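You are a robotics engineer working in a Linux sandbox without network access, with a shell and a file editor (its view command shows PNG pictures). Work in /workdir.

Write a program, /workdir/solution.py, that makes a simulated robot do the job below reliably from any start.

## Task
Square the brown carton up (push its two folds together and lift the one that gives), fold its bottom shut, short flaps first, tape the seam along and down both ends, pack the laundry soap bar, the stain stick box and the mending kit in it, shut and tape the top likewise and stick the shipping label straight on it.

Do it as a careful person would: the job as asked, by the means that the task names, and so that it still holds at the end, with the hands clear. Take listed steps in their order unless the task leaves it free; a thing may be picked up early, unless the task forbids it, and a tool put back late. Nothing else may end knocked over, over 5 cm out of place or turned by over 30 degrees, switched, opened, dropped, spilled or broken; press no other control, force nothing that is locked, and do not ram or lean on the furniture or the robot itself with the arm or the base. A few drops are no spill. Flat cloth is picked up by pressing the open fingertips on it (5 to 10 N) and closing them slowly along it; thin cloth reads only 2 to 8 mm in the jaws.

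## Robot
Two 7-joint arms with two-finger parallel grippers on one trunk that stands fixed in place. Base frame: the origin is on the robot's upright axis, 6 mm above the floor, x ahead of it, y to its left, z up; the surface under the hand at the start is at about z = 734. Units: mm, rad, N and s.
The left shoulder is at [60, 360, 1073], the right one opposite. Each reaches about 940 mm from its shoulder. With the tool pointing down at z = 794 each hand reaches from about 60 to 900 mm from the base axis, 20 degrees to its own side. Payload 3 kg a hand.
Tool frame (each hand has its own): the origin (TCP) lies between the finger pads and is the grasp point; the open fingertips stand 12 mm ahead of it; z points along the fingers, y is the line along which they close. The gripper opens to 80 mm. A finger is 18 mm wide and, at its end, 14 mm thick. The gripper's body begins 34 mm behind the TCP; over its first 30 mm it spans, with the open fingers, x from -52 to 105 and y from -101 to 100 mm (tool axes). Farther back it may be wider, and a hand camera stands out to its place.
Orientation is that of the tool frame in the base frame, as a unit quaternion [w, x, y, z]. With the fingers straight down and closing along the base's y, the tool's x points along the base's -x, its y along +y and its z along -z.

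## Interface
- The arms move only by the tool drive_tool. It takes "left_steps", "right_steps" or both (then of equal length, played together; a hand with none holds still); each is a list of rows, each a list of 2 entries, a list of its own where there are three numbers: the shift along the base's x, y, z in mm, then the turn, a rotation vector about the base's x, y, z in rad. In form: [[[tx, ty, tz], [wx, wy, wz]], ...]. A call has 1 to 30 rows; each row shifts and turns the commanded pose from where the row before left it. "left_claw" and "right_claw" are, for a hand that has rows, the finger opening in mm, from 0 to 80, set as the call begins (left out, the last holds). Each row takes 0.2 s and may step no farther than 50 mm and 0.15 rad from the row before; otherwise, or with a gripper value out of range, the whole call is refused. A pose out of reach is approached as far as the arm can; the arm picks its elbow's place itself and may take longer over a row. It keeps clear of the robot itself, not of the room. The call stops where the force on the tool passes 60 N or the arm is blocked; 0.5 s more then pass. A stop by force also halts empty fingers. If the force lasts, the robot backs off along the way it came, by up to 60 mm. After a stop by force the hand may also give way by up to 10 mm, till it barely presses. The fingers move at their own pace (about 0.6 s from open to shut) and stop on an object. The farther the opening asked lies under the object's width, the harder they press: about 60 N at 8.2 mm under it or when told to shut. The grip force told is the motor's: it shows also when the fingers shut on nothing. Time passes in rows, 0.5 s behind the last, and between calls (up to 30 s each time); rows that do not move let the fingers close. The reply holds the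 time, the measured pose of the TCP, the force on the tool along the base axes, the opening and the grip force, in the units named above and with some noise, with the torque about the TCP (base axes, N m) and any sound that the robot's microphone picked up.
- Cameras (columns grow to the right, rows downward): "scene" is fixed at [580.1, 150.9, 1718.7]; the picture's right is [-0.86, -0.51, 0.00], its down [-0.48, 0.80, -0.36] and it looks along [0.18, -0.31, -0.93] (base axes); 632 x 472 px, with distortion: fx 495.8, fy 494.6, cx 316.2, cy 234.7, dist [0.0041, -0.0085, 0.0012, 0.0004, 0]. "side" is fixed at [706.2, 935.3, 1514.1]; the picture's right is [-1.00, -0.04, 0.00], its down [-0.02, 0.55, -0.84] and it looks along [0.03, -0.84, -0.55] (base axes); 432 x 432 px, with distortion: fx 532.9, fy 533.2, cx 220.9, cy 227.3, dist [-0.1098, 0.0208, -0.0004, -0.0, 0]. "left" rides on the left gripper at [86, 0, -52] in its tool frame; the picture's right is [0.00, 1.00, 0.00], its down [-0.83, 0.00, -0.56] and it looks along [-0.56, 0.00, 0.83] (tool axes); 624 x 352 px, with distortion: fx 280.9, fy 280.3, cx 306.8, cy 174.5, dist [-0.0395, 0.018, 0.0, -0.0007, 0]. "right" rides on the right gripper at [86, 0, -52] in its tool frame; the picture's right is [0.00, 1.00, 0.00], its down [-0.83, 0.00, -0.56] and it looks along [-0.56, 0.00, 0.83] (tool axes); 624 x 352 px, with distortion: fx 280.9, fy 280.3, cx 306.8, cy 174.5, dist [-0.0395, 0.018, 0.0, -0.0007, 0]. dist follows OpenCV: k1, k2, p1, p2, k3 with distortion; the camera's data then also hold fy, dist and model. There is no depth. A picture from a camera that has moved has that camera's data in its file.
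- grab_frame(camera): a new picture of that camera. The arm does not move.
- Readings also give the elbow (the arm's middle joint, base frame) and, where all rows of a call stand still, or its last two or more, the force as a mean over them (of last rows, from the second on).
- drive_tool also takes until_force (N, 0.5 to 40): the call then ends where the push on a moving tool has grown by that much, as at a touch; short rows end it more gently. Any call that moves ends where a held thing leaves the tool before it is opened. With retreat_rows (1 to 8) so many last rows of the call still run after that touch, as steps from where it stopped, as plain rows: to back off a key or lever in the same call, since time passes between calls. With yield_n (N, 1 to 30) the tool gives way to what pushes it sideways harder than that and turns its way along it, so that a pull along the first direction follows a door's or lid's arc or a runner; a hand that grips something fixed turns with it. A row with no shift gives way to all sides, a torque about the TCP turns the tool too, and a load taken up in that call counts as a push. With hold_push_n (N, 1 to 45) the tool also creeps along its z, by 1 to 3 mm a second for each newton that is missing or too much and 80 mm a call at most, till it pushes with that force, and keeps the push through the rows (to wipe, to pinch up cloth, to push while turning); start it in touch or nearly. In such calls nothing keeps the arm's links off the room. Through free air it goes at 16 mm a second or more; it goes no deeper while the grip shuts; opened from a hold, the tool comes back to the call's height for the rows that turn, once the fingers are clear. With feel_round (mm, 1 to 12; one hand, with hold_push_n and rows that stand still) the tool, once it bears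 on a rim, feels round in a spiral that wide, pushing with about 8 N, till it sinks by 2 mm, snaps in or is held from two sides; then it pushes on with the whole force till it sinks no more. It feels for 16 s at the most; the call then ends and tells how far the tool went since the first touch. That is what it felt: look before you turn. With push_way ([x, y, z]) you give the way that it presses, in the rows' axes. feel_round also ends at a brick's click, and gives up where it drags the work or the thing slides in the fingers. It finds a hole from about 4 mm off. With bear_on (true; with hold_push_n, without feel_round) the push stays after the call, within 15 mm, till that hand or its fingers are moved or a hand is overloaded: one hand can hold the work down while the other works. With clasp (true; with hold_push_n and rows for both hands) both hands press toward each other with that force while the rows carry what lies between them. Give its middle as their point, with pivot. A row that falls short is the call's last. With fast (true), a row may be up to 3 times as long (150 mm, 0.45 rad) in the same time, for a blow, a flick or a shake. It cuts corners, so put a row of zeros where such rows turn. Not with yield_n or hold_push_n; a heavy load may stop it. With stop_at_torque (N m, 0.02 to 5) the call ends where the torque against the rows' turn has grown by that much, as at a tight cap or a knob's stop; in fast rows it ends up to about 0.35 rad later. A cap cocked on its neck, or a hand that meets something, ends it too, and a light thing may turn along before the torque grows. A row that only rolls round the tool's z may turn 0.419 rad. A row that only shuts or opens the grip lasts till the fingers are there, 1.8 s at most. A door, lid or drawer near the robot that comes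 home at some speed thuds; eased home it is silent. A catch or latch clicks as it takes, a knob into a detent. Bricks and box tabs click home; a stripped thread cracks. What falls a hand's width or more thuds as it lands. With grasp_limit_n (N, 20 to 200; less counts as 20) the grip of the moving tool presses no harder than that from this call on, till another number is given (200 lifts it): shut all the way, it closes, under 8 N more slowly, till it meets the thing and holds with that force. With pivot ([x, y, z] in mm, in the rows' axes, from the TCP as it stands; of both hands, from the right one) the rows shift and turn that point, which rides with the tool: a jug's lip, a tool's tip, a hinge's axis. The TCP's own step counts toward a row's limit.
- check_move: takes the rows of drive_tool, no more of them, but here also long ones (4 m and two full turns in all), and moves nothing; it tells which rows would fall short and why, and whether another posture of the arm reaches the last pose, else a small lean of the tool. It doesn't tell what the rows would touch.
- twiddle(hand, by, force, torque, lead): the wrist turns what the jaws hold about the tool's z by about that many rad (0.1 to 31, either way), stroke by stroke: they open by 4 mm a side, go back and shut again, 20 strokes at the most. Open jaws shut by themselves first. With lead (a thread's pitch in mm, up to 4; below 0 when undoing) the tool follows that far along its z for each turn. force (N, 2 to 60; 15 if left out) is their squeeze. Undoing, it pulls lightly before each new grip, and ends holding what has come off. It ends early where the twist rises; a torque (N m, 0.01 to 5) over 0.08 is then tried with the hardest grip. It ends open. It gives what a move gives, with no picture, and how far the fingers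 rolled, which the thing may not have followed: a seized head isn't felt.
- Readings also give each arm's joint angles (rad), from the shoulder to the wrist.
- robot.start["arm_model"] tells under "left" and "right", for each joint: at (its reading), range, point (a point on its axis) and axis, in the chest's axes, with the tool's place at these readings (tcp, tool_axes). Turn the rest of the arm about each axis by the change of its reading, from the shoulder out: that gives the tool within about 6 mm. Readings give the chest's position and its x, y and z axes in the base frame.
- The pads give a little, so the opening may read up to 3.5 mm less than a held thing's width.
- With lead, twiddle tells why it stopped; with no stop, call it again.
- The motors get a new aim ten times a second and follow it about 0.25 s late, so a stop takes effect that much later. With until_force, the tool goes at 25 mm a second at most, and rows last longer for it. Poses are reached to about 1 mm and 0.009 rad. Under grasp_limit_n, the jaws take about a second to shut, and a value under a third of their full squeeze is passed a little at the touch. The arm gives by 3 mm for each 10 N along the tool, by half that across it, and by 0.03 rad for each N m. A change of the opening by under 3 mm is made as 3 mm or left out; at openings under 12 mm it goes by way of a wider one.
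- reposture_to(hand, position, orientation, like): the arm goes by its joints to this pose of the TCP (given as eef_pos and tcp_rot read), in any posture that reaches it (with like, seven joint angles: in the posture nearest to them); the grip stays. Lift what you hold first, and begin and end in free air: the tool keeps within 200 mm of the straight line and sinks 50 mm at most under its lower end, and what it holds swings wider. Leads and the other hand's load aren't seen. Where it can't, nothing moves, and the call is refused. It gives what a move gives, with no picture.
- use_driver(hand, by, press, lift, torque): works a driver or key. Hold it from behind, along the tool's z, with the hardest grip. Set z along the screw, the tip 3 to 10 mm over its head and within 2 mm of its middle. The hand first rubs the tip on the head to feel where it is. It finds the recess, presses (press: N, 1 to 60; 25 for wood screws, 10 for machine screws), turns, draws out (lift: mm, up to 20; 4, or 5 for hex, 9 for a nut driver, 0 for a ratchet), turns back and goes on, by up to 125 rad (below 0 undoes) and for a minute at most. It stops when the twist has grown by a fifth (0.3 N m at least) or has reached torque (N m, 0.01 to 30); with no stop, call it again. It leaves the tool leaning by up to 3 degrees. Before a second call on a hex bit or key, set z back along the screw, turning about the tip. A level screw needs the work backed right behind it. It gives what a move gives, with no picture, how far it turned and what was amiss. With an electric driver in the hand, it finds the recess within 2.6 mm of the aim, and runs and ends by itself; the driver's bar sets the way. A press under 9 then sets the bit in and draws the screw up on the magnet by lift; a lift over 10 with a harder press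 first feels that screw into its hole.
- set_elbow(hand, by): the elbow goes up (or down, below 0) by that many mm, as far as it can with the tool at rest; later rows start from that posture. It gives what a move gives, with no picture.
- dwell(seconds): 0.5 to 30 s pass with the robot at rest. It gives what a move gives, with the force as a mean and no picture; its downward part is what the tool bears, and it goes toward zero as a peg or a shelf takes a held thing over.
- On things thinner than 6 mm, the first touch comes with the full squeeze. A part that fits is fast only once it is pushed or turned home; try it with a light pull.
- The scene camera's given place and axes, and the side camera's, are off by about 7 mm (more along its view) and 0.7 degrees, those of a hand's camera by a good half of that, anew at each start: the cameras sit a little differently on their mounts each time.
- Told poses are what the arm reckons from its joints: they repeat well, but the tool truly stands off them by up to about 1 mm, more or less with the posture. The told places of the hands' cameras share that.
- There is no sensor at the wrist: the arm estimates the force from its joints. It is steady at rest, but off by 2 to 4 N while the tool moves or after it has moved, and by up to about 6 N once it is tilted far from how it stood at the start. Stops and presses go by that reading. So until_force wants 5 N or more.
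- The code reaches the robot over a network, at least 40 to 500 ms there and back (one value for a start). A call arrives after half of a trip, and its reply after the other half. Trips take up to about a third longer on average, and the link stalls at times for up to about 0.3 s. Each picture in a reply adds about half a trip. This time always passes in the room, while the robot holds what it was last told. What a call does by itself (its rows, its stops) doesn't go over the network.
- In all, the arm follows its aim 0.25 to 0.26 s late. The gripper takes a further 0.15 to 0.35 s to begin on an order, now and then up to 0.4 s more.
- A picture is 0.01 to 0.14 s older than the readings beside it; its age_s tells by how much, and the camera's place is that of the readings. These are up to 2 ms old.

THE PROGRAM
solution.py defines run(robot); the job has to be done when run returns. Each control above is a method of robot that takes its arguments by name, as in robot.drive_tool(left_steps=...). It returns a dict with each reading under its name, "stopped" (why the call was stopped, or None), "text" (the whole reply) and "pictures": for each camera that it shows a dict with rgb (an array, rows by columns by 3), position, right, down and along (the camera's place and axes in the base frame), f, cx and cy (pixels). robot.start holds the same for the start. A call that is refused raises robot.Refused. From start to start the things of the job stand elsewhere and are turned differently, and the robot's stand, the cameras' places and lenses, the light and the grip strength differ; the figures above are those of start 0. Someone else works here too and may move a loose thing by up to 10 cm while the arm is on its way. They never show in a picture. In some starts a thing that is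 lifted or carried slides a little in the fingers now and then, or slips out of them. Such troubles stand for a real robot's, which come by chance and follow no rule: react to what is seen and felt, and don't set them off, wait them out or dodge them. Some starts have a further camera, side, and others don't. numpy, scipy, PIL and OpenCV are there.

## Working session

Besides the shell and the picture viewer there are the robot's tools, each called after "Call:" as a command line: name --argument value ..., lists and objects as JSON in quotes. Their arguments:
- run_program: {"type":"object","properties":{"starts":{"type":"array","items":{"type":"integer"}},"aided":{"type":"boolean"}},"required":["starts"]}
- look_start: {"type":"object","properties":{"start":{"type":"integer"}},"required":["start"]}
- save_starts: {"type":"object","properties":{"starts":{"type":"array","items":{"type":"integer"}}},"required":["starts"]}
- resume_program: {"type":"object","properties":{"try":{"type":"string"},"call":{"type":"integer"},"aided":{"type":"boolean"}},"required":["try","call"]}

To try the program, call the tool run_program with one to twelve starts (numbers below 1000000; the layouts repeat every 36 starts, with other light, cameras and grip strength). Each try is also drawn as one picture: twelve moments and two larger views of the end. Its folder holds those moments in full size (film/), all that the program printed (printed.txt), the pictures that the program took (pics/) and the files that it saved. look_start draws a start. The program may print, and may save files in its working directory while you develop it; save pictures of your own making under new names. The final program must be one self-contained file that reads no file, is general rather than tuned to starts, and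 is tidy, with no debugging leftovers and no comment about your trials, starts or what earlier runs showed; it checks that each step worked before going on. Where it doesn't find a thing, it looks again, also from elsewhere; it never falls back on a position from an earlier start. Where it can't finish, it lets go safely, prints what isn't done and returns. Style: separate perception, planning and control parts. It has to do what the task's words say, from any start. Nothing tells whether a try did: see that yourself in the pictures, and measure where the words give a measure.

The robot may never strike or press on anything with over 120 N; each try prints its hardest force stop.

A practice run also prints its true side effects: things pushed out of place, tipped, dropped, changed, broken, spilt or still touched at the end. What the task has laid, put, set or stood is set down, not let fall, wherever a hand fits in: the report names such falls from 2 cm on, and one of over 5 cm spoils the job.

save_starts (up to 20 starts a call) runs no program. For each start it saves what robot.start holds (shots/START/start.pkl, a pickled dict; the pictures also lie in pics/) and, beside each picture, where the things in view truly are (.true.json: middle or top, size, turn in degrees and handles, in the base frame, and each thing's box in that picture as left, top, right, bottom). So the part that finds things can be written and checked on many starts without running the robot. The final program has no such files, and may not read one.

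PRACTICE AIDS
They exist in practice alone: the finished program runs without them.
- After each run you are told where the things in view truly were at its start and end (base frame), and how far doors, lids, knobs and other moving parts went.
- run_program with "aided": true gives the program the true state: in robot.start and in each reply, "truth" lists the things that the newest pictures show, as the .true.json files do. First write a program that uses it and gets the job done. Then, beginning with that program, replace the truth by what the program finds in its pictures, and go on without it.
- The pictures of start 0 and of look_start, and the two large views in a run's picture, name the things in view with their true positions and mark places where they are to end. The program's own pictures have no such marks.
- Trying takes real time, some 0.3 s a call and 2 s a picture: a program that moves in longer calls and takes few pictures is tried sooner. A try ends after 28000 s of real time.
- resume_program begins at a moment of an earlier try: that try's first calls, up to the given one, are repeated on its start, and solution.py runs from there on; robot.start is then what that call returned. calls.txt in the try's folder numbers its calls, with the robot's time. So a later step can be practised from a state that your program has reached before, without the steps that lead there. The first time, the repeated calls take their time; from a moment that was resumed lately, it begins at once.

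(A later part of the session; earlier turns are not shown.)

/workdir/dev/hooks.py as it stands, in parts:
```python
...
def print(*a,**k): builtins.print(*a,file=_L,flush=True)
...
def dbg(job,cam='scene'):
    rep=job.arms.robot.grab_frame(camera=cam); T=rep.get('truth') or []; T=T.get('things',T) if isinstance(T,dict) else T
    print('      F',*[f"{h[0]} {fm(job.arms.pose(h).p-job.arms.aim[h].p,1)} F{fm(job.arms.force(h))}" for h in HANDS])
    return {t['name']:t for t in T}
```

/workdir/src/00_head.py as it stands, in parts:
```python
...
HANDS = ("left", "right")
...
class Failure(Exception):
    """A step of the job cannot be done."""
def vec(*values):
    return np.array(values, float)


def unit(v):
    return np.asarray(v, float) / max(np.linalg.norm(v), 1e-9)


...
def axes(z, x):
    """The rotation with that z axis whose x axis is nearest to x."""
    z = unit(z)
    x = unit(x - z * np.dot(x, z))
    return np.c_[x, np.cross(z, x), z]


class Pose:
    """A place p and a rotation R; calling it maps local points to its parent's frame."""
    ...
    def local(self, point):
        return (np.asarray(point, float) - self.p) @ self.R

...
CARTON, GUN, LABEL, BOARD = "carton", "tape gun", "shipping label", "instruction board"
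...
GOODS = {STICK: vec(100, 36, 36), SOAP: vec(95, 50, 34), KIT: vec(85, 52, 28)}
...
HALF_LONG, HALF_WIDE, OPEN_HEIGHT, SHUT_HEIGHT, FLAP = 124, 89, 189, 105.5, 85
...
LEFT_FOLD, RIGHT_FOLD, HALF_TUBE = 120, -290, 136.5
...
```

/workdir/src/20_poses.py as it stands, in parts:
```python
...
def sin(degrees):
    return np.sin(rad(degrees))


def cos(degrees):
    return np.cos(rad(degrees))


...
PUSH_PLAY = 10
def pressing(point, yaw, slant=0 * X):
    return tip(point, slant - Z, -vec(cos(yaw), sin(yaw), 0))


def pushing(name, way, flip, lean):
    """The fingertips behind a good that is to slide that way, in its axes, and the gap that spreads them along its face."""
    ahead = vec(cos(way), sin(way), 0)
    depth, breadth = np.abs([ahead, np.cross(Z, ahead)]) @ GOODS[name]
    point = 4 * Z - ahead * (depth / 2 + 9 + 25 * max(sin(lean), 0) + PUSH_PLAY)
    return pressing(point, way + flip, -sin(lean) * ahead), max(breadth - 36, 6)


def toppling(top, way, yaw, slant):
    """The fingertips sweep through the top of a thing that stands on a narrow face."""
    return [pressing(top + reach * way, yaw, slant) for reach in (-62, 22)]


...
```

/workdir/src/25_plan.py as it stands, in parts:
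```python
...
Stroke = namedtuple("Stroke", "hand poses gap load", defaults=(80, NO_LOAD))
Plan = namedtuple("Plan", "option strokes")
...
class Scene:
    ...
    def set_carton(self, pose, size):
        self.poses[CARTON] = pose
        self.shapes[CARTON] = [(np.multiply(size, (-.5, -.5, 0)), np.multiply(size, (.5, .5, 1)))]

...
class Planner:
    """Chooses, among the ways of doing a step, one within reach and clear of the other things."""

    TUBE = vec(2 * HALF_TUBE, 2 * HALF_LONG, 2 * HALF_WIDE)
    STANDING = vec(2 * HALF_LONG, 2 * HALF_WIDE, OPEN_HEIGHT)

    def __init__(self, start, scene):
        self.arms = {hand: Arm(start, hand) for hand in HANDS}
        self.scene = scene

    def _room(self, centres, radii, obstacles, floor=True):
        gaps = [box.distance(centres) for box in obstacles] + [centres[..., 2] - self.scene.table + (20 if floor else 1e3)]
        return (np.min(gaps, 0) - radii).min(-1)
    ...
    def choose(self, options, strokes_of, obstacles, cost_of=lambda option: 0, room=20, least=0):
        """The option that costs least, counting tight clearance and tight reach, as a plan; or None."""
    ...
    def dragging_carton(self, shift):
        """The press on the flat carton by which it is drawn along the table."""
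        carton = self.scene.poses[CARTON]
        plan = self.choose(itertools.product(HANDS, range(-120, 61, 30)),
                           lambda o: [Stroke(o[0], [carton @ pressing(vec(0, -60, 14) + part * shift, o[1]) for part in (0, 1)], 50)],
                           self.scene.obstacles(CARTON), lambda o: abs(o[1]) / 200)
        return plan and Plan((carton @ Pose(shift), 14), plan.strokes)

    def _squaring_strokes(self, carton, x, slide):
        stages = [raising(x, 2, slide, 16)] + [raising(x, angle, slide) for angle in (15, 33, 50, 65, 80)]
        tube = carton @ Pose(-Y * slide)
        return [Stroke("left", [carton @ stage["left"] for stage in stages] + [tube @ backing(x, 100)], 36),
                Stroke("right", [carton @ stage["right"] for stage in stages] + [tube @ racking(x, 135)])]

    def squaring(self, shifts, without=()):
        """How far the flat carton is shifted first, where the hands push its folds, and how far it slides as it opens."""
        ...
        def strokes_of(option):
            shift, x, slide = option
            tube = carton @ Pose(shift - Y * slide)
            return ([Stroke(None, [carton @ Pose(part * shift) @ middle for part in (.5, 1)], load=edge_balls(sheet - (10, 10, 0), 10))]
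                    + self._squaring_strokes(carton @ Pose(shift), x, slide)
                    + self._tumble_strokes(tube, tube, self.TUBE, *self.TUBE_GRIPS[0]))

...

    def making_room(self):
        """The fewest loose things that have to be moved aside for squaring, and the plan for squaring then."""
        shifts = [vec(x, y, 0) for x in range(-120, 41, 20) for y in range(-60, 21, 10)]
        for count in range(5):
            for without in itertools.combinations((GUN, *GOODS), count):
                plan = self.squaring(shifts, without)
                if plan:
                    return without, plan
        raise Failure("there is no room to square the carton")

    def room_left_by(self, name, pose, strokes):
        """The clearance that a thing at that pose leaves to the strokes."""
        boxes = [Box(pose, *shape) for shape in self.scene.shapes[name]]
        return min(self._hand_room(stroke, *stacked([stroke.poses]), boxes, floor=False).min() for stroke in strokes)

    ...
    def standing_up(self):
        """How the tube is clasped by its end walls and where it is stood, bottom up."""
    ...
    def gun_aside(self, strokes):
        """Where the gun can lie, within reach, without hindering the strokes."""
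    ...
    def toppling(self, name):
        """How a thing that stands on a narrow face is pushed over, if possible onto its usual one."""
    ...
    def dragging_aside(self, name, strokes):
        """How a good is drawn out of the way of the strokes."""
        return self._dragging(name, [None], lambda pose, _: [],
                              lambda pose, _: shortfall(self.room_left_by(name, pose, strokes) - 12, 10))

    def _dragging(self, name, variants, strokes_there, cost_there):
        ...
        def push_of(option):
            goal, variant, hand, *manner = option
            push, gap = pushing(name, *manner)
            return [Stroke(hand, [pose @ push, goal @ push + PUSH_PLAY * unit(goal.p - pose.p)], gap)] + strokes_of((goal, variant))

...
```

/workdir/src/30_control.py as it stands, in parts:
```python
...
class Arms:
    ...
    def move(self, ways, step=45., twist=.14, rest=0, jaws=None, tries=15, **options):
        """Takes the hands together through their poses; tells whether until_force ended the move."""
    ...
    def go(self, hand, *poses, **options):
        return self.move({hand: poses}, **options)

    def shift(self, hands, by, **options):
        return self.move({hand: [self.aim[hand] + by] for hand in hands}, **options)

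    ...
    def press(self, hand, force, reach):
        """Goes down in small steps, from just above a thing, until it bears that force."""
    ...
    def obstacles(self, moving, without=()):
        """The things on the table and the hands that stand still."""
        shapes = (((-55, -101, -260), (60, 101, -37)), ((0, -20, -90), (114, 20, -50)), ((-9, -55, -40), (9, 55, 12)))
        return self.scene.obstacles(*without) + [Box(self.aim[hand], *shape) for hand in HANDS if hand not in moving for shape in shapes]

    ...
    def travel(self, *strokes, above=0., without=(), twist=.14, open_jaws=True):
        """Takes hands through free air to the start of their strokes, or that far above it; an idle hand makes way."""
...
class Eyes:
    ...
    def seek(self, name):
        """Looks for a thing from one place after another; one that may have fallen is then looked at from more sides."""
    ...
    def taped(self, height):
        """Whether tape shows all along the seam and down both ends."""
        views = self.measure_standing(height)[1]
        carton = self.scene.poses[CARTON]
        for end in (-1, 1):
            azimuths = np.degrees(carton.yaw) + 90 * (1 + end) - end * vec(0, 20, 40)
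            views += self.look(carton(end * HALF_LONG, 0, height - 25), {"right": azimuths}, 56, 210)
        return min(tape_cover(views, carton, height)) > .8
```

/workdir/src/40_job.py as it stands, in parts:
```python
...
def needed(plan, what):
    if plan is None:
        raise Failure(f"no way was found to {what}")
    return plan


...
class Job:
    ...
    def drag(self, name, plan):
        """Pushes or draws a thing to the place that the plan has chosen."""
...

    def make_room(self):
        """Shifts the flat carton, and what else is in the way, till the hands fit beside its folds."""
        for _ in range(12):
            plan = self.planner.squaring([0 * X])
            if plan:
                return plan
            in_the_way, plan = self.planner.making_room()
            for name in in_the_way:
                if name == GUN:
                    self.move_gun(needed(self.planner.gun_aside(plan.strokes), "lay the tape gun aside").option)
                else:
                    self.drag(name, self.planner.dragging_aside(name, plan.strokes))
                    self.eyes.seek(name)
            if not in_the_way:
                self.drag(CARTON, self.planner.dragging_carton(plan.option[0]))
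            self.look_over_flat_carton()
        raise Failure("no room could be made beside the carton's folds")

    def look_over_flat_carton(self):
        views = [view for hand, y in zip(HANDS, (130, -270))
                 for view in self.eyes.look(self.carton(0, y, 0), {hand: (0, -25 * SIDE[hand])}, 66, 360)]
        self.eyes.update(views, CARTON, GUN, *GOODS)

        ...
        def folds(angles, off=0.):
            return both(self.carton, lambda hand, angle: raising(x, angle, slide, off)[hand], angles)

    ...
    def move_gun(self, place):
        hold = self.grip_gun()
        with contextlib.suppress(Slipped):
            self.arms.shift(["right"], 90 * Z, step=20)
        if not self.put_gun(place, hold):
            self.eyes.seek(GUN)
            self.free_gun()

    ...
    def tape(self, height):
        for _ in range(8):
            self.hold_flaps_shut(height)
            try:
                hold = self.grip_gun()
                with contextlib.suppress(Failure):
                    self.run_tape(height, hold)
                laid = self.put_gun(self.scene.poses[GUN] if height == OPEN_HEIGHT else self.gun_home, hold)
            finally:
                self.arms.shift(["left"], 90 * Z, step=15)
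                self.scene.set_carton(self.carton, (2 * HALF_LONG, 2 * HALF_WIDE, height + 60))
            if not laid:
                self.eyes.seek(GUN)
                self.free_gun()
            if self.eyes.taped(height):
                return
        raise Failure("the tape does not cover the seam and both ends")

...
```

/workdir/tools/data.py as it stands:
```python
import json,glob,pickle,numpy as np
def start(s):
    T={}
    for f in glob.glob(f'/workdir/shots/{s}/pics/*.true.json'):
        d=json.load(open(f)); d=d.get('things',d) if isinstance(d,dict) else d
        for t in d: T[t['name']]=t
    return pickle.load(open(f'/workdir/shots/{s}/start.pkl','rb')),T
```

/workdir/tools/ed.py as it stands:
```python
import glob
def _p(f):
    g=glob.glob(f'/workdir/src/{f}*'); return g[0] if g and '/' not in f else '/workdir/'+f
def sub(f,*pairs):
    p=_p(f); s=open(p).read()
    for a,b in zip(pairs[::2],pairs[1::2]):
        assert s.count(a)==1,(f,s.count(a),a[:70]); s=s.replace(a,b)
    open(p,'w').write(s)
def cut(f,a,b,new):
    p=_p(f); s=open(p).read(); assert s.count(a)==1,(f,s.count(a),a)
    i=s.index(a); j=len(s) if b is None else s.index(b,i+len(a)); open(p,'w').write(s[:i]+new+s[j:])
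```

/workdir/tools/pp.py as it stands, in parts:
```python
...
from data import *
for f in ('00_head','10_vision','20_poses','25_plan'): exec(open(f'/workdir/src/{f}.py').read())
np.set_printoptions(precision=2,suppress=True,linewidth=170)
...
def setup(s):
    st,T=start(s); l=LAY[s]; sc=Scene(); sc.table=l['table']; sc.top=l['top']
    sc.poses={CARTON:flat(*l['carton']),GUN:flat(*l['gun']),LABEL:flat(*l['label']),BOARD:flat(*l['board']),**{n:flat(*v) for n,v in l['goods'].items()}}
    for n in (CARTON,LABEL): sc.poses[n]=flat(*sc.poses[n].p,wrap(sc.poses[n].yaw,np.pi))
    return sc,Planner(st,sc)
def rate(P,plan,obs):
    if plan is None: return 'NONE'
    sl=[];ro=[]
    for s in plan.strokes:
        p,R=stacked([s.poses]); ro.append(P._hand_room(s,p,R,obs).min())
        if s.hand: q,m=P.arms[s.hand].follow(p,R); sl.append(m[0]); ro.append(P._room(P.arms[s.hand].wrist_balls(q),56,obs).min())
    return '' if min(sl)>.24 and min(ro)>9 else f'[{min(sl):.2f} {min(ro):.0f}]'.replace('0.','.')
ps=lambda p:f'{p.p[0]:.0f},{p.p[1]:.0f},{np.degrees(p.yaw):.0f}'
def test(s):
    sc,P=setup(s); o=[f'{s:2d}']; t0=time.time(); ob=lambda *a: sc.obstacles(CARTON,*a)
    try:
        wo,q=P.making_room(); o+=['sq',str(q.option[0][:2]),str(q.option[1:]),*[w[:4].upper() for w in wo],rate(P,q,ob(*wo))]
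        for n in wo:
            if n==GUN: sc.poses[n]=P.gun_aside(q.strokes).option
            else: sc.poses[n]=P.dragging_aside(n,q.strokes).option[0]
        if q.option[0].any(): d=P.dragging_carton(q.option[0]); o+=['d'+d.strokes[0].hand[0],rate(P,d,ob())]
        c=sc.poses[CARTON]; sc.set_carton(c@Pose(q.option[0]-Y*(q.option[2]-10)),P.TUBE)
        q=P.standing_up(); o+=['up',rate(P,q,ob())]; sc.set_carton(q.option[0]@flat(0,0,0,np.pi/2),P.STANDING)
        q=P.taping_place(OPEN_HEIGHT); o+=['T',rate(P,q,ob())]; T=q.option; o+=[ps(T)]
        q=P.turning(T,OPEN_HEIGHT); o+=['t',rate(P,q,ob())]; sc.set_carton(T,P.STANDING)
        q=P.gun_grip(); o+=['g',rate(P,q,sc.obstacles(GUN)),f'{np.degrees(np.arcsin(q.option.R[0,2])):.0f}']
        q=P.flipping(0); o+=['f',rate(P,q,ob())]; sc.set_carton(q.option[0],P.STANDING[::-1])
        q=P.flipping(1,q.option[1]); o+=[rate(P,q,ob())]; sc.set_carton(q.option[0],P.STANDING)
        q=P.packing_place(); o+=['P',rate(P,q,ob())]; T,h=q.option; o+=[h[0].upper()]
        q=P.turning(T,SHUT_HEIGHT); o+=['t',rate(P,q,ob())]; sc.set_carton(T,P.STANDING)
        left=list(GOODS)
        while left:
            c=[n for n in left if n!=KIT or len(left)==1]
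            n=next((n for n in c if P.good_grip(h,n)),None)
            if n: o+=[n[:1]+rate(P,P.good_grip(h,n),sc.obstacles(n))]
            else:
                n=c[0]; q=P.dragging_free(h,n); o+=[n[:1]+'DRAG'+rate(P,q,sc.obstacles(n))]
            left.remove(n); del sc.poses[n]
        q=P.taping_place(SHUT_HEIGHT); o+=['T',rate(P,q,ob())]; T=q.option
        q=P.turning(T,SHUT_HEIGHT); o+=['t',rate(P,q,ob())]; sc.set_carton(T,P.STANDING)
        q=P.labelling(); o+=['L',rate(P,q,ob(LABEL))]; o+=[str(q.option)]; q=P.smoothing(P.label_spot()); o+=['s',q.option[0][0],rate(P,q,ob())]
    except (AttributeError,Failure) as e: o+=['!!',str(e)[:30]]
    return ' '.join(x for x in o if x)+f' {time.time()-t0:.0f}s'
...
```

```bash
cd /workdir && cat dev/hooks.py | head -120; ls dev
```

```text
# ======== DEV ONLY ========
import re, builtins, pickle, sys, time, traceback, base64, zlib
np.set_printoptions(legacy="1.25",precision=2, suppress=True, linewidth=170)
_L=open('log.txt','w')
def print(*a,**k): builtins.print(*a,file=_L,flush=True)
def fm(v,n=0): return ','.join(f'{x:.{n}f}' for x in v)
def ps(p): return 'None' if p is None else f'{p.p[0]:.1f},{p.p[1]:.1f},{np.degrees(p.yaw):.1f}'
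def _where():
    f=sys._getframe(2); names=[]
    while f and f.f_code.co_name!='run':
        if f.f_code.co_name not in ('move','go','shift','<lambda>','<listcomp>','call','wrapped'): names.append(f.f_code.co_name)
        f=f.f_back
    return '<'.join(names[:2])
def _truth(T):
    o=[]; a={}
    for t in T:
        n=t['name']
        if 'now' in t and n.startswith('brown'): a[''.join(w[0] for w in n.split()[2:4])]=t['now']
        elif not n.startswith('brown carton '): o.append(f"{n.split()[:2][-1][:5]}:{fm(t['centre'])}/{t['yaw']:.0f}"+(f"/t{t['tilt']:.0f}" if t.get('tilt',0)>2 else ''))
    return ' '.join(o)+' '+' '.join(f'{k}={a[k]:.0f}' for k in sorted(a,key=lambda k:k[1:]+k[0]) if abs(a[k])>1.5)
class Spy:
    def __init__(s,robot,n): s.r=robot; s.n=n; s.start=robot.start; s.Refused=robot.Refused; s.job=None; s.t=0
    def __getattr__(s,name):
        def call(**k):
            w=_where()
            try: rep=getattr(s.r,name)(**k)
            except s.Refused as e: s.n+=1; print(f'[{s.n}] {w} {name} REFUSED',str(e)[:200]); raise
            s.n+=1
            if name=='grab_frame':
                p=rep['pictures'][k['camera']]; T=rep.get('truth') or []; T=T.get('things',T) if isinstance(T,dict) else T
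                cv2.imwrite(f'v{s.n:03d}.png',p['rgb'][:,:,::-1]); h=k['camera']
                pickle.dump(dict({a:b for a,b in p.items() if a!='rgb'},truth=T,hand=h,where=w,gap=s.job.arms.gap(h) if h in HANDS else 0,state=_state(s.job)),open(f'v{s.n:03d}.pkl','wb'))
                print(f'[{s.n}] {w} PIC {h}',_truth(T)); return rep
            hs=[h for h in HANDS if h+'_steps' in k or k.get('hand')==h] or HANDS; s.t=rep['time']
            extra=[l for l in rep['text'].split('\n') if l and not l.startswith(('left_','right_','time','chest','stops so','hardest')) and 'joints allow' not in l]
            print(f"[{s.n}] {rep['time']:.0f}s {w}",name[:6] if name!='drive_tool' else '',*[f"|{h[0]} {fm(rep[h+'_eef_pos'])} F{fm(rep[h+'_force'])} g{rep[h+'_finger_gap']:.1f}"+(f"/{rep[h+'_grasp_force']:.1f}" if rep[h+'_grasp_force']>.4 else '')+(' q'+fm(rep[h+'_joint angles'],1)) for h in hs],*[e[:150] for e in extra])
            if globals().get('WATCH') and re.search(WATCH,w):
                T=s.r.grab_frame(camera='scene').get('truth') or []; s.n+=1; print('      T',_truth(T.get('things',T) if isinstance(T,dict) else T))
            return rep
        return call
def _state(job):
    P=lambda p: None if p is None else (p.p.tolist(),p.R.tolist())
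    sc=job.scene
    return dict(table=float(sc.table),top=None if sc.top is None else sc.top.tolist(),poses={n:P(p) for n,p in sc.poses.items()},shape=[[list(map(float,v)) for v in b] for b in sc.shapes[CARTON]],
                mounts={h:m.tolist() for h,m in job.eyes.mounts.items()},chroma={h:np.mean(m,0).tolist() for h,m in job.eyes.chromas.items() if m},aim={h:P(p) for h,p in job.arms.aim.items()},home=P(job.gun_home),packer=job.packer)
def _restore(job,d):
    P=lambda p: None if p is None else Pose(p[0],np.array(p[1]))
    sc=job.scene; sc.table=d['table']; sc.top=np.float32(d['top']); sc.poses={n:P(p) for n,p in d['poses'].items()}; sc.shapes[CARTON]=[tuple(map(np.array,b)) for b in d['shape']]
    for h in HANDS: job.eyes.mounts[h][:]=d['mounts'][h]; job.eyes.chromas[h]=[np.array(d['chroma'][h])]*3; job.arms.aim[h]=P(d['aim'][h])
    job.gun_home=P(d['home']); job.packer=d['packer']
def _show(x):
    if isinstance(x,Pose): return ps(x)
    if isinstance(x,Plan): return _show(x.option)
    if isinstance(x,(tuple,list)): return '('+' '.join(map(_show,x[:6]))+')'
    if isinstance(x,float): return f'{x:.2f}'
    return str(x)
def _trace(owner,name):
    f=owner[name] if isinstance(owner,dict) else getattr(owner,name)
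    def wrapped(*a,**k):
        t=time.process_time(); r=f(*a,**k); t=time.process_time()-t
        print('    ',name,*[x for x in a if isinstance(x,str)],'->',_show(r),f'{t:.0f}s' if t>2 else ''); return r
    owner.__setitem__(name,wrapped) if isinstance(owner,dict) else setattr(owner,name,wrapped)
for _n in TRACE:
    if _n in globals(): _trace(globals(),_n)
    else:
        for _c in (Planner,Job,Eyes):
            if hasattr(_c,_n): _trace(_c,_n)
def run(robot):
    spy=Spy(robot,RESUME['call'] if RESUME else 0)
    if RESUME: spy.start=dict(RESUME['start'],**robot.start)
    job=spy.job=Job(spy); steps=job.steps(); first=0; t0=time.time(); msg='ALL DONE'
    if RESUME: _restore(job,RESUME); first=RESUME['step']
    try:
        for k in range(first,min(len(steps),LAST+1)+1):
            pickle.dump(dict(_state(job),call=spy.n,step=k,start={'arm_model':spy.start['arm_model']}),open(f'state{k}.pkl','wb'))
            if k>=len(steps) or k>LAST: break
            print(f'=== STEP {k} {steps[k][0]} call {spy.n} real {time.time()-t0:.0f}s cpu {time.process_time():.0f}s'); steps[k][1]()
        if LAST>=len(steps)-1: job.withdraw()
    except Exception as e:
        msg=f'FAILED step {k} call {spy.n}: {type(e).__name__} {str(e)[:150]}'; print(msg); print(''.join(traceback.format_exc().splitlines(True)[-12:]))
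        print('AIM',{h:(job.arms.aim[h].p,job.arms.joints(h)) for h in HANDS})
    builtins.print(msg,f'sim {spy.t:.0f}s real {time.time()-t0:.0f}s')
_init=Failure.__init__
def _finit(self,*a): _init(self,*a); print('  !!',type(self).__name__,str(a[0])[:90] if a else '')
Failure.__init__=_finit
_cu=close_up
def close_up(name,pose,view,lifted):
    s,f=_cu(name,pose,view,lifted); d=pose.inverse()@s; print('     close_up',name[:5],'L' if lifted else '',fm(d.p),fm(np.degrees(rotvec(d.R))),f'{f:.2f}'); return s,f
_nic=seen_in_carton
def seen_in_carton(*a):
    g=_nic(*a); print('     seen_in_carton',a[0][:5],len(g),(g[:,0].min(),g[:,0].max()) if len(g) else ''); return g
def dbg(job,cam='scene'):
    rep=job.arms.robot.grab_frame(camera=cam); T=rep.get('truth') or []; T=T.get('things',T) if isinstance(T,dict) else T
    print('      F',*[f"{h[0]} {fm(job.arms.pose(h).p-job.arms.aim[h].p,1)} F{fm(job.arms.force(h))}" for h in HANDS])
    return {t['name']:t for t in T}
bkin.py
e1.py
e10.py
e11.py
e12.py
e13.py
e14.py
e2.py
e3.py
e4.py
e5.py
e6.py
e7.py
e8.py
e9.py
g1.py
g2.py
g3.py
hooks.py
kin.py
layouts.pkl
lib0.py
sq.py
trace.txt
why.py
x1.py
x2.py
x3.py
x4.py
x5.py
x6.py
x7.py
x8.py
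x9.py
```

View /workdir/runs/104_start115/v032.png

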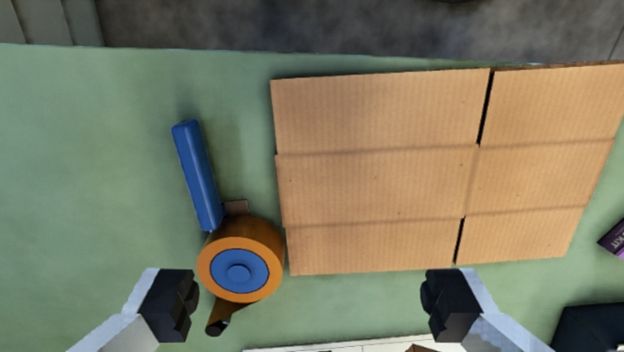

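```bash
cd /workdir && cat > dev/x10.py <<'E'
def _sq(self):
    arms=self.arms
    for force,yaw,gap,y in ((6,0,50,-60),(25,0,50,-60),(40,0,50,-60),(14,-90,50,-60),(14,0,0,-60),(14,0,14,-200),(30,-90,0,-60)):
        c=self.carton
        s=Stroke('right',[c@pressing(vec(0,y,14)+p*vec(0,20,0),yaw) for p in (0,1)],gap)
        print('TEST',force,yaw,gap,y)
        arms.travel(s,above=50); st=s.poses[0]
        arms.go('right',st+3*Z,step=5,rest=2)
        dbg(self)
        arms.press('right',force,30)
        arms.go('right',arms.aim['right']+10*Y,step=5,rest=2)
        arms.go('right',arms.aim['right']+10*Y,step=2,rest=2)
        dbg(self)
        arms.go('right',arms.aim['right']+-20*Y,step=2,rest=2)
        dbg(self)
        arms.shift(['right'],70*Z,step=20)
Job.square_up=_sq
E
./build from=104_start115:1 last=1 extra=dev/x10.py
```

```text
resume 104_start115 call 17
```

Call:
resume_program --try "104_start115" --call 17 --aided true

```text
start 115: the program ran to its end; ended at 90 s after 35 calls; force stops 1, the hardest at 65 N; side effects: parcel back is still touched; picture: runs/105_start115/film.png
truly, at the start (base frame, mm): brown carton middle [540.0, -235.0, 735.0], turned -87.0 degrees; laundry soap bar middle [470.0, -1.0, 751.0], turned 158.0 degrees; brown carton inside top [495.0, -238.0, 822.0], turned -87.0 degrees; stain stick box middle [527.0, 78.0, 752.0], turned 177.0 degrees; mending kit middle [616.0, -24.0, 748.0], turned -24.0 degrees; shipping label middle [791.0, -1.0, 809.0], turned -83.0 degrees; brown carton back bottom flap middle [454.0, -410.0, 745.0], turned to 0.0 degrees (shut 90.0, open 0.0); brown carton front bottom flap middle [446.0, -240.0, 735.0], turned to 0.0 degrees (shut 90.0, open 0.0);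 brown carton back wall middle [548.0, -405.0, 745.0], turned to 178.0 degrees (shut 90.0, open 0.0); brown carton left bottom flap middle [448.0, -205.0, 742.0], turned to 0.0 degrees (shut 90.0, open 0.0); brown carton left wall middle [538.0, -200.0, 742.0], turned to 2.0 degrees (shut 90.0, open 0.0); brown carton back top flap middle [642.0, -400.0, 745.0], turned to 0.0 degrees (shut 90.0, open 0.0); brown carton front top flap middle [634.0, -231.0, 735.0], turned to 0.0 degrees (shut 90.0, open 0.0); brown carton left top flap middle [628.0, -196.0, 742.0], turned to 0.0 degrees (shut 90.0, open 0.0); blue tape gun middle [607.0, -587.0, 763.0], turned 6.0 degrees
truly, at the end (base frame, mm): brown carton middle [540.0, -235.0, 735.0], turned -87.0 degrees; laundry soap bar middle [470.0, -1.0, 751.0], turned 158.0 degrees; brown carton inside top [495.0, -237.0, 822.0], turned -87.0 degrees; stain stick box middle [527.0, 78.0, 752.0], turned 177.0 degrees; mending kit middle [616.0, -24.0, 748.0], turned -24.0 degrees; shipping label middle [791.0, -1.0, 809.0], turned -83.0 degrees; brown carton left wall middle [538.0, -200.0, 742.0], turned to 2.0 degrees (shut 90.0, open 0.0); brown carton back wall middle [549.0, -405.0, 745.0], turned to 178.0 degrees (shut 90.0, open 0.0); brown carton front top flap middle [634.0, -230.0, 735.0], turned to 0.0 degrees (shut 90.0, open 0.0); brown carton front bottom flap middle [446.0, -240.0, 735.0], turned to 0.0 degrees (shut 90.0, open 0.0); brown carton left top flap middle [628.0, -195.0, 742.0], turned to 0.0 degrees (shut 90.0, open 0.0); brown carton left bottom flap middle [448.0, -205.0, 742.0], turned to 0.0 degrees (shut 90.0, open 0.0); brown carton back top flap middle [642.0, -400.0, 745.0], turned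 to 0.0 degrees (shut 90.0, open 0.0); brown carton back bottom flap middle [455.0, -410.0, 745.0], turned to 0.0 degrees (shut 90.0, open 0.0); blue tape gun middle [607.0, -587.0, 763.0], turned 6.0 degrees; leaflet middle [942.0, -383.0, 866.0], turned -83.0 degrees
truly, parts that move: brown carton back bottom flap turns from 90 (shut) to 0 (open) degrees: 0 at the start, 0 to 0 on the way, 0 at the end; brown carton front bottom flap turns from 90 (shut) to 0 (open) degrees: 0 at the start, 0 to 0 on the way, 0 at the end; brown carton back wall turns from 90 (shut) to 0 (open) degrees: 178 at the start, 178 to 178 on the way, 178 at the end; brown carton left bottom flap turns from 90 (shut) to 0 (open) degrees: 0 at the start, 0 to 0 on the way, 0 at the end; brown carton left wall turns from 90 (shut) to 0 (open) degrees: 2 at the start, 2 to 2 on the way, 2 at the end; brown carton back top flap turns from 90 (shut) to 0 (open) degrees: 0 at the start, 0 to 0 on the way, 0 at the end; brown carton front top flap turns from 90 (shut) to 0 (open) degrees: 0 at the start, 0 to 0 on the way, 0 at the end; brown carton left top flap turns from 90 (shut) to 0 (open) degrees: 0 at the start, 0 to 0 on the way, 0 at the end
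FAILED step 1 call 52: Stopped stopped in row 2 (right hand): the force on the tool passed its limit at 65 N (the readings are from after the stop); the commanded pose is now the me sim 89s real 53s
```

```bash
cd /workdir && N=70 ./lg 105 | cut -c1-150 | grep -v "_cross\|travel"
```

```text
=== STEP 1 square the carton up call 17 real 0s cpu 1s
TEST 6 0 50 -60
[20] 41s _sq  |r 544,-296,764 F1,1,0 g49.9
[21] dbg<_sq PIC scene carto:540,-235,735/-87 leafl:942,-383,866/-83 bw=178 lw=2
      F l 0.7,-1.0,-0.1 F-1,1,-1 r 0.5,-0.2,0.8 F1,1,0
[22] 43s press |r 543,-296,762 F1,-0,1 g49.9
[23] 45s press |r 544,-296,760 F1,-1,1 g49.9
[24] 46s press |r 543,-297,759 F1,-1,4 g49.9
[25] 48s press |r 543,-297,759 F0,-1,6 g49.9
[26] 49s press |r 543,-297,759 F0,-1,6 g49.9
[27] 50s press |r 544,-297,759 F-1,-1,9 g49.9
[28] 52s _sq  |r 544,-287,759 F2,-2,8 g50.2/1.4
[29] 54s _sq  |r 544,-277,759 F1,-2,8 g50.2/1.6
[30] dbg<_sq PIC scene carto:540,-235,735/-87 bw=178 lw=2
      F l 0.6,-0.9,0.0 F-1,1,-1 r 0.5,-0.6,3.4 F1,-2,8
[31] 58s _sq  |r 544,-294,759 F-0,4,7 g49.9
[32] dbg<_sq PIC scene carto:540,-235,735/-87 leafl:942,-383,866/-83 bw=178 lw=2
      F l 0.5,-0.8,-0.1 F-1,1,-1 r 0.4,1.8,3.5 F-0,4,7
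[33] 60s _sq  |r 542,-296,826 F1,0,-0 g49.9
TEST 25 0 50 -60
[36] 66s _sq  |r 543,-297,764 F-0,0,0 g49.9
[37] dbg<_sq PIC scene carto:540,-235,735/-87 leafl:942,-383,866/-83 bw=178 lw=2
      F l 0.7,-1.0,-0.1 F-1,1,-1 r 0.3,-0.4,0.5 F-0,0,0
[38] 68s press |r 544,-297,759 F-2,-0,8 g49.9
[39] 69s press |r 544,-296,759 F-5,-1,21 g49.9
[40] 71s press |r 544,-296,759 F-6,-1,24 g49.9
[41] 72s press |r 544,-296,759 F-7,-1,26 g49.9
[42] 74s _sq  |r 546,-290,758 F-0,-9,24 g50.5/2.4
[43] 76s _sq  |r 546,-279,758 F2,-8,24 g50.5/3.4
[44] dbg<_sq PIC scene carto:540,-235,735/-87 bw=178 lw=2
      F l 0.2,-0.8,0.1 F-1,2,-0 r 3.4,-3.1,11.4 F2,-8,24
[45] 80s _sq  |r 547,-293,759 F2,9,24 g49.6
[46] dbg<_sq PIC scene carto:540,-235,735/-87 leafl:942,-383,866/-83 bw=178 lw=2
      F l 0.2,-0.4,0.0 F-1,1,-0 r 3.5,3.5,11.5 F2,9,24
[47] 82s _sq  |r 543,-297,818 F-1,-1,1 g49.9
TEST 40 0 50 -60
[50] 88s _sq  |r 543,-296,764 F-0,1,0 g49.9
[51] dbg<_sq PIC scene carto:540,-235,735/-87 leafl:942,-383,866/-83 bw=178 lw=2
      F l 0.6,-0.8,0.0 F-2,1,-1 r -0.0,-0.2,0.3 F-0,1,0
[52] 89s press |r 543,-296,760 F0,-0,1 g49.9 stopped in row 2 (right hand): the force on the tool passed its limit at 65 N (the readings are from afte
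  !! Stopped stopped in row 2 (right hand): the force on the tool passed its limit at 65 N (the reading
FAILED step 1 call 52: Stopped stopped in row 2 (right hand): the force on the tool passed its limit at 65 N (the readings are from after the stop); t
<run_path>.Stopped: stopped in row 2 (right hand): the force on the tool passed its limit at 65 N (the readings are from after the stop); the commande
```

```bash
cd /workdir && cat > tools/mr.py <<'E'
import sys; sys.argv=sys.argv[:1]+sys.argv[1:]
from pp import *
def test(s):
    sc,P=setup(s); wo,q=P.making_room(); o=[f'{s:2d}',ps(sc.poses[CARTON]),str(q.option[0][:2]),*[w[:4] for w in wo],'| zero:']
    if q.option[0].any():
        for count in range(5):
            r=next((w for w in itertools.combinations((GUN,*GOODS),count) if P.squaring([0*X],w)),None)
            if r is not None: o+=[w[:4] for w in r]; break
        else: o+=['NONE']
    return ' '.join(o)
if __name__=='__main__':
    from multiprocessing import Pool
    with Pool(2) as p:
        for l in p.imap(test,range(36)): print(l,flush=True)
E
time ./py tools/mr.py
```

```text
 0 716,-137,-5 [-60. -30.] | zero: laun
 1 583,7,-3 [ 20. -60.] tape | zero: tape
 2 602,-132,6 [-80. -10.] | zero: tape
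 3 733,-156,-3 [-60. -10.] | zero: NONE
 4 639,-221,-13 [-40. -10.] | zero: NONE
 5 677,-107,3 [-20. -10.] | zero:
 6 725,-70,-4 [-60. -50.] | zero: laun
 7 540,-236,3 [-20.  20.] | zero: tape
 8 600,-112,20 [-80. -10.] | zero: tape
 9 779,-244,-8 [-120.   20.] laun | zero: NONE
10 715,-168,1 [-80. -20.] | zero: NONE
11 604,-43,4 [-40. -30.] | zero: laun
12 586,-161,2 [-20. -10.] | zero:
13 670,-179,-5 [0. 0.] | zero:
14 743,-250,0 [-120.   20.] | zero: NONE
15 635,-206,2 [-40. -10.] | zero: laun
16 715,-144,12 [-80.   0.] | zero: NONE
17 715,-206,-1 [-120.  -40.] | zero: NONE
18 677,-153,0 [0. 0.] | zero:
19 691,-92,-6 [-100.  -50.] | zero: laun
20 647,-159,-21 [-40. -60.] | zero: NONE
21 631,-192,-10 [-60. -60.] | zero: mend
22 626,-76,14 [-20. -30.] | zero: NONE
23 722,-30,1 [-40. -50.] | zero: tape
24 571,-205,-3 [0. 0.] | zero:
25 630,7,5 [ 40. -40.] tape | zero: tape mend
26 672,-69,-9 [0. 0.] | zero:
27 697,-184,-12 [-60.   0.] | zero: NONE
28 724,-103,-5 [-40. -40.] | zero: NONE
29 700,-164,-7 [-60. -30.] | zero: mend
30 711,-152,-2 [-40. -10.] | zero: mend
31 528,-252,14 [-60.   0.] | zero: tape
32 676,-125,2 [-40.  20.] | zero: tape
33 562,-158,5 [ 20. -20.] | zero: laun
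34 663,-71,16 [-120.  -20.] | zero: NONE
35 661,-124,6 [-60. -40.] | zero:
real	1m26.520s
user	2m45.725s
sys	0m1.505s
```

```bash
cd /workdir && cat > /tmp/e.py <<'E'
from ed import *
cut('20_poses','def pushing(name, way, flip, lean):','def toppling(top','''def pushing(size, way, flip, lean):
    """The fingertips behind a thing that is to slide that way, in its axes, and the gap that spreads them along its face."""
    ahead = vec(cos(way), sin(way), 0)
    depth, breadth = np.abs([ahead, np.cross(Z, ahead)]) @ size
    point = 4 * Z - ahead * (depth / 2 + 9 + 25 * max(sin(lean), 0) + PUSH_PLAY)
    return pressing(point, way + flip, -sin(lean) * ahead), np.clip(breadth - 36, 6, 80)


''')
sub('25_plan','push, gap = pushing(name, *manner)','push, gap = pushing(GOODS[name], *manner)')
E
./py /tmp/e.py; grep -n "TUBE_GRIPS" src/25_plan.py | head -3; sed -n 1,50p src/25_plan.py
```

```text
334:                    + self._tumble_strokes(tube, tube, self.TUBE, *self.TUBE_GRIPS[0]))
392:    TUBE_GRIPS = [(1, vec(-22, 0, 50), -45), (1, vec(-25, 0, 55), -75)]
403:        return self.choose([(goal, *grip) for goal in goals for grip in self.TUBE_GRIPS], strokes_of, self.scene.obstacles(CARTON),


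# ----------------------------------------------------------------------------
# Planning II: reach, clearance, and the choice of places and grips
# ----------------------------------------------------------------------------

NO_LOAD = np.zeros((0, 4))

# Poses that a hand (or, with no hand, a thing) goes through; load holds balls (x, y, z, radius) that go along.
Stroke = namedtuple("Stroke", "hand poses gap load", defaults=(80, NO_LOAD))
Plan = namedtuple("Plan", "option strokes")

HAND_BALLS = np.array(
    [(0, y, -59, 22) for y in range(-80, 81, 20)] + [(0, y, -80, 30) for y in range(-72, 73, 36)]
    + [(x, y, -47, 10) for x in (-10, 10) for y in (-91, 91)]
    + [(-40, y, z, 13) for y in (-6, 6) for z in (-58, -72)]
    + [(95, 0, -69, 19), (60, 0, -82, 12), (-50, -50, -130, 18)] + [(0, 0, z, 44) for z in (-140, -175, -210, -240)], float)
GUN_BALLS = vec((39, 9, 29, 58), (100, -35, 29, 32), (135, -42, 29, 32), (-135, -18, 29, 22))
HANGING_GUN_BALLS = vec((0, 0, 160, 100), (0, 0, 230, 100))
LABEL_BALLS = vec((-20, 0, 45, 25), (20, 0, 45, 25), (-20, 0, 90, 30), (20, 0, 90, 30))


def finger_balls(gap):
    return np.array([(0, side * (gap / 2 + out), z, radius) for side in (1, -1)
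                     for out, z, radius in ((7, 4, 9), (8, -9, 9.5), (12, -25, 13))])


def carried(balls, pose):
    return np.c_[pose(balls[:, :3]), balls[:, 3]]


def edge_balls(size, bottom):
    """Points along the edges of a box whose middle lies over the origin."""
    corners = block(*[(-side / 2, side / 2) for side in size[:2]], (bottom, bottom + size[2]))
    points = np.vstack([np.linspace(a, b, int(np.linalg.norm(b - a) / 25) + 2)
                        for a, b in itertools.combinations(corners, 2) if np.count_nonzero(a - b) == 1])
    return np.c_[points, np.full(len(points), 3.)]


class Box(namedtuple("Box", "pose low high rounding", defaults=(0,))):
    def distance(self, points):
        def outside(beyond):
            return np.linalg.norm(np.maximum(beyond, 0), axis=-1) + np.minimum(beyond.max(-1), 0)

        local = self.pose.local(points)
        beyond = np.maximum(self.low - local, local - self.high)
        return outside(np.stack([outside(beyond[..., :2]) - self.rounding, beyond[..., 2]], -1))


class Scene:
```

```bash
cd /workdir && cat > /tmp/e.py <<'E'
from ed import *
sub('25_plan','''    TUBE = vec(2 * HALF_TUBE, 2 * HALF_LONG, 2 * HALF_WIDE)
''','''    SHEET, SHEET_MIDDLE = vec(2 * HALF_TUBE, LEFT_FOLD - RIGHT_FOLD, 0), Pose(Y * (LEFT_FOLD + RIGHT_FOLD) / 2)
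    TUBE = vec(2 * HALF_TUBE, 2 * HALF_LONG, 2 * HALF_WIDE)
''','''    def _squaring_strokes(''','''    def pushing_carton(self, carton, shift, without=()):
        """The push on an edge by which the flat carton slides along one of its axes."""
        def strokes_of(option):
            push, gap = pushing(self.SHEET, np.degrees(np.arctan2(shift[1], shift[0])), *option[1:])
            return [Stroke(option[0], [carton @ self.SHEET_MIDDLE @ (push + by) for by in (0 * X, shift + PUSH_PLAY * unit(shift))], gap)]

        plan = self.choose(itertools.product(HANDS, (0, 180), (-30, -15, 0, 15)), strokes_of,
                           self.scene.obstacles(CARTON, *without), lambda o: abs(o[2]) / 30, room=10, least=3)
        return plan and Plan((carton @ Pose(shift), 0), plan.strokes)

    def _squaring_strokes(''','''        carton = self.scene.poses[CARTON]
        sheet, middle = vec(2 * HALF_TUBE, LEFT_FOLD - RIGHT_FOLD, 0), Pose(Y * (LEFT_FOLD + RIGHT_FOLD) / 2)
''','''        carton, sheet, middle = self.scene.poses[CARTON], self.SHEET, self.SHEET_MIDDLE
''')
cut('25_plan','    def making_room(self):','    def room_left_by','''    def making_room(self, by_edges):
        """The fewest loose things that have to be moved aside for squaring, the strokes that they bar, and the carton's shifting.

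        The carton is drawn by its top, or else pushed by its edges, along x first.
        """
        carton = self.scene.poses[CARTON]

        def can_go(start, shift):
            return not (by_edges and shift.any()) or self.pushing_carton(start, shift, without)

        for without in (names for count in range(5) for names in itertools.combinations((GUN, *GOODS), count)):
            shifts = [vec(x, y, 0) for x in range(-120, 41, 20) if can_go(carton, x * X)
                      for y in range(-60, 21, 10) if can_go(carton @ Pose(x * X), y * Y)]
            if plan := self.squaring(shifts, without):
                shift = plan.option[0]
                parts = [(carton, shift * X), (carton @ Pose(shift * X), shift * Y)]
                moves = [self.pushing_carton(*part, without) for part in parts if by_edges and part[1].any()]
                strokes = plan.strokes + [move.strokes[0] for move in moves]
                return without, strokes, moves[0] if moves else self.dragging_carton(shift)
        raise Failure("there is no room to square the carton")

''')
cut('40_job','    def make_room(self):','    def look_over_flat_carton','''    def make_room(self):
        """Shifts the flat carton, and what else is in the way, till the hands fit beside its folds."""
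        by_edges = False
        for _ in range(14):
            if plan := self.planner.squaring([0 * X]):
                return plan
            in_the_way, strokes, shifting = self.planner.making_room(by_edges)
            for name in in_the_way:
                if name == GUN:
                    self.move_gun(needed(self.planner.gun_aside(strokes), "lay the tape gun aside").option)
                else:
                    self.drag(name, self.planner.dragging_aside(name, strokes))
                    self.eyes.seek(name)
            start = self.carton.p
            if not in_the_way:
                self.drag(CARTON, shifting)
            goal = self.carton.p
            self.look_over_flat_carton()
            by_edges |= not in_the_way and np.linalg.norm(self.carton.p - goal) > .6 * np.linalg.norm(start - goal)
        raise Failure("no room could be made beside the carton's folds")

''')
E
./py /tmp/e.py; sed -n '/def _new_doubt/,/def lies_between/p' src/30_control.py; sed -n '/^def track/,/^def [a-su-z]/p' src/10_vision.py | head -50
```

```text
    def _new_doubt(self, pose, view):
        """Notes that a thing did not show at its pose; tells whether that is news, and not what a closer look has refuted."""
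        new = not any(rows_between(old, pose, 4, .05) < 1 and rows_between(eye, view.camera, 20, .2) < 1 for old, eye in self.doubts)
        self.doubts.append((pose, view.camera))
        return new

    def update(self, views, *names):
        """Takes the things' places from the views; tells whether any has moved or had to be sought."""
        changed = False
        for name in names:
            known = self.scene.poses[name]
            if not in_sight(name, known, views):
                continue
            found = track(name, known, views) or find(name, views, self.scene.table, self.scene.in_the_open)
            if found:
                self._place(name, found)
                changed |= rows_between(self.scene.poses[name], known, 7, .12) > 1
            elif self._new_doubt(known, views[0]):
                self.seek(name)
                changed = True
        return changed

    def _place(self, name, pose):
        """Notes a thing's pose; a good, which looks alike from both ends, is taken to point as it did."""
        reverse = name in GOODS and (pose.R @ self.scene.poses.get(name, pose).R.T)[0, 0] < 0
        self.scene.poses[name] = Pose(pose.p, turn(Z * np.pi * reverse) @ pose.R)

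    def lies_between_fingers(self, hand, name, pose):
def track(name, pose, views):
    """The thing's exact pose if it still lies about where it was, else None."""
    found = fit(lambda values: placed(PARTS[name], values, pose.p[2]), (*pose.p[:2], pose.yaw), vec(3, 3, .05), views)
    return flat(*found.values[:2], pose.p[2], found.values[2]) if found.support > .6 and found.count > 20 else None


def filled(parts, views):
```

```bash
cd /workdir && python3 - <<'E'
s=open('tools/pp.py').read()
a=s.index("        wo,q=P.making_room()"); b=s.index("        q=P.standing_up()")
s=s[:a]+'''        for _ in range(8):
            if q:=P.squaring([0*X]): break
            wo,strokes,d=P.making_room(bool(os.environ.get('EDGES'))); o+=[w[:4].upper() for w in wo]
            for n in wo:
                if n==GUN: sc.poses[n]=P.gun_aside(strokes).option
                else: sc.poses[n]=P.dragging_aside(n,strokes).option[0]
            if not wo: o+=['d'+d.strokes[0].hand[0],str(sc.poses[CARTON].local(d.option[0].p)[:2].round()),rate(P,d,ob())]; sc.poses[CARTON]=d.option[0]
        o+=['sq',str(q.option[1:])]
        if os.environ.get('EDGES'): return ' '.join(x for x in o if x)+f' {time.time()-t0:.0f}s'
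        c=sc.poses[CARTON]; sc.set_carton(c@Pose(q.option[0]-Y*(q.option[2]-10)),P.TUBE)
'''+s[b:]
open('tools/pp.py','w').write(s)
E
time EDGES=1 ./py tools/pp.py
```

```text
 0 dr [-80.   0.] dl [ -0. -30.] [.78 6] sq (0, 130) 15s
 1 TAPE sq (-12, 160) 15s
 2 dr [-80.   0.] sq (0, 130) 10s
 3 dr [-60.  -0.] [.12 69] sq (-12, 160) 10s
 4 dr [-40.  -0.] sq (-12, 160) 10s
 5 sq (-12, 130) 0s
 6 dl [ -0. -20.] [.64 8] sq (-12, 130) 3s
 7 dr [-60.   0.] dr [-0. 10.] [.59 4] sq (0, 160) 15s
 8 dr [-80.   0.] sq (0, 100) 8s
 9 !! there is no room to square the 52s
10 dr [-80.  -0.] sq (0, 130) 11s
11 dr [-100.    0.] sq (-12, 100) 7s
12 sq (0, 160) 0s
13 sq (0, 100) 0s
14 !! there is no room to square the 42s
15 dr [-40.   0.] dl [ -0. -10.] [.82 6] sq (-12, 130) 17s
16 !! there is no room to square the 68s
17 LAUN dr [-60.   0.] sq (-12, 100) 34s
18 sq (-12, 130) 0s
19 dr [-120.    0.] sq (-12, 130) 6s
20 dr [-40.   0.] dl [20.  0.] dr [-20.  -0.] dl [20.  0.] dr [-20.  -0.] dl [20.  0.] dr [-20.  -0.] dl [20.  0.] !! 'NoneType' object has no attri 59s
21 dr [-40.  -0.] dr [  0. -20.] sq (0, 160) 11s
22 dr [-20.   0.] sq (-12, 130) 7s
23 TAPE sq (0, 160) 8s
24 sq (0, 160) 0s
25 TAPE dr [-20.  -0.] dr [-60.  -0.] sq (0, 160) 30s
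26 sq (0, 100) 0s
27 dr [-60.  -0.] sq (0, 100) 10s
28 dr [-40.   0.] [.22 60] sq (-12, 160) 10s
29 dr [-60.   0.] sq (0, 130) 10s
30 dr [-40.  -0.] sq (-12, 100) 9s
31 dr [-60.   0.] sq (0, 100) 7s
32 dr [-20.   0.] sq (-12, 100) 10s
33 dl [  0. -50.] [.90 4] sq (0, 100) 7s
34 dr [-120.    0.] sq (0, 130) 10s
35 sq (-12, 130) 0s
real	4m20.815s
user	8m22.986s
sys	0m1.167s
```

```bash
cd /workdir && cat > /tmp/e.py <<'E'
from ed import *
sub('20_poses','    point = 4 * Z - ahead *','    point = max(4, 2 + 9 * abs(sin(lean))) * Z - ahead *')
sub('25_plan','(-30, -15, 0, 15)), strokes_of,','(-45, -30, -15, 0, 15)), strokes_of,',
'''                strokes = plan.strokes + [move.strokes[0] for move in moves]
                return without, strokes, moves[0] if moves else self.dragging_carton(shift)
''','''                return without, plan.strokes + [move.strokes[0] for move in moves], moves or [self.dragging_carton(shift)]
''',"and the carton's shifting.","and the carton's moves.")
sub('40_job','in_the_way, strokes, shifting =','in_the_way, strokes, moves =','''            if not in_the_way:
                self.drag(CARTON, shifting)
''','''            for move in [] if in_the_way else moves:
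                self.drag(CARTON, move)
''')
E
./py /tmp/e.py; time EDGES=1 ./py tools/pp.py 9 14 16 20; ./py -c "
from pp import *
for s in (9,14,16):
    sc,P=setup(s); c=sc.poses[CARTON]; print(s,{n[:5]:c.local(p.p)[:2].round().tolist() for n,p in sc.poses.items()}, P.pushing_carton(c,-40*X,list(GOODS)+[GUN]) is not None, P.pushing_carton(c,-40*X,list(GOODS)+[GUN,BOARD]) is not None,P.pushing_carton(c,-40*X,list(GOODS)+[GUN,BOARD,LABEL]) is not None)
"
```

```text
 9 !! there is no room to square the 53s
14 !! there is no room to square the 43s
16 !! there is no room to square the 66s
20 !! 'list' object has no attribute 9s
9 {'carto': [0.0, 0.0], 'tape ': [59.0, -438.0], 'shipp': [21.0, 268.0], 'instr': [248.0, 7.0], 'laund': [-163.0, 175.0], 'stain': [-187.0, 269.0], 'mendi': [-64.0, 213.0]} False False False
14 {'carto': [0.0, 0.0], 'tape ': [3.0, -382.0], 'shipp': [35.0, 236.0], 'instr': [222.0, -22.0], 'laund': [-186.0, 225.0], 'stain': [-206.0, 341.0], 'mendi': [-74.0, 339.0]} False False False
16 {'carto': [0.0, 0.0], 'tape ': [17.0, -399.0], 'shipp': [199.0, 276.0], 'instr': [301.0, -178.0], 'laund': [-28.0, 216.0], 'stain': [-7.0, 324.0], 'mendi': [97.0, 307.0]} False False False
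real	1m48.839s
user	2m47.806s
sys	0m0.567s
```

```bash
cd /workdir && cat > /tmp/e.py <<'E'
from ed import *
sub('20_poses','9 + 25 * max(sin(lean), 0)','9 + min(size[2], 25) * max(sin(lean), 0)')
sub('25_plan','(-45, -30, -15, 0, 15)), strokes_of,','(-15, 0, 15, 30, 50)), strokes_of,','LEFT_FOLD - RIGHT_FOLD, 0), Pose','LEFT_FOLD - RIGHT_FOLD, 10), Pose','sheet - (10, 10, 0)','sheet - 10')
E
./py /tmp/e.py; python3 - <<'E'
s=open('/workdir/tools/pp.py').read()
s=s.replace("wo,strokes,d=P.making_room","wo,strokes,ds=P.making_room").replace("            if not wo: o+=","            for d in [] if wo else ds: o+=")
open('/workdir/tools/pp.py','w').write(s)
E
time EDGES=1 ./py tools/pp.py 9 14 16 20 3 7
```

```text
 9 LAUN dr [-120.    0.] dr [ 0. 20.] sq (-12, 100) 48s
14 dr [-120.    0.] dr [ 0. 20.] sq (0, 100) 9s
16 dr [-80.  -0.] sq (-12, 100) 10s
20 dr [-40.   0.] dr [  0. -60.] sq (0, 100) 9s
 3 dr [-60.  -0.] dl [  0. -10.] sq (-12, 130) 11s
 7 dr [-40.  -0.] dr [-0. 20.] [.71 5] sq (0, 160) 9s
real	0m48.180s
user	1m33.646s
sys	0m0.327s
```

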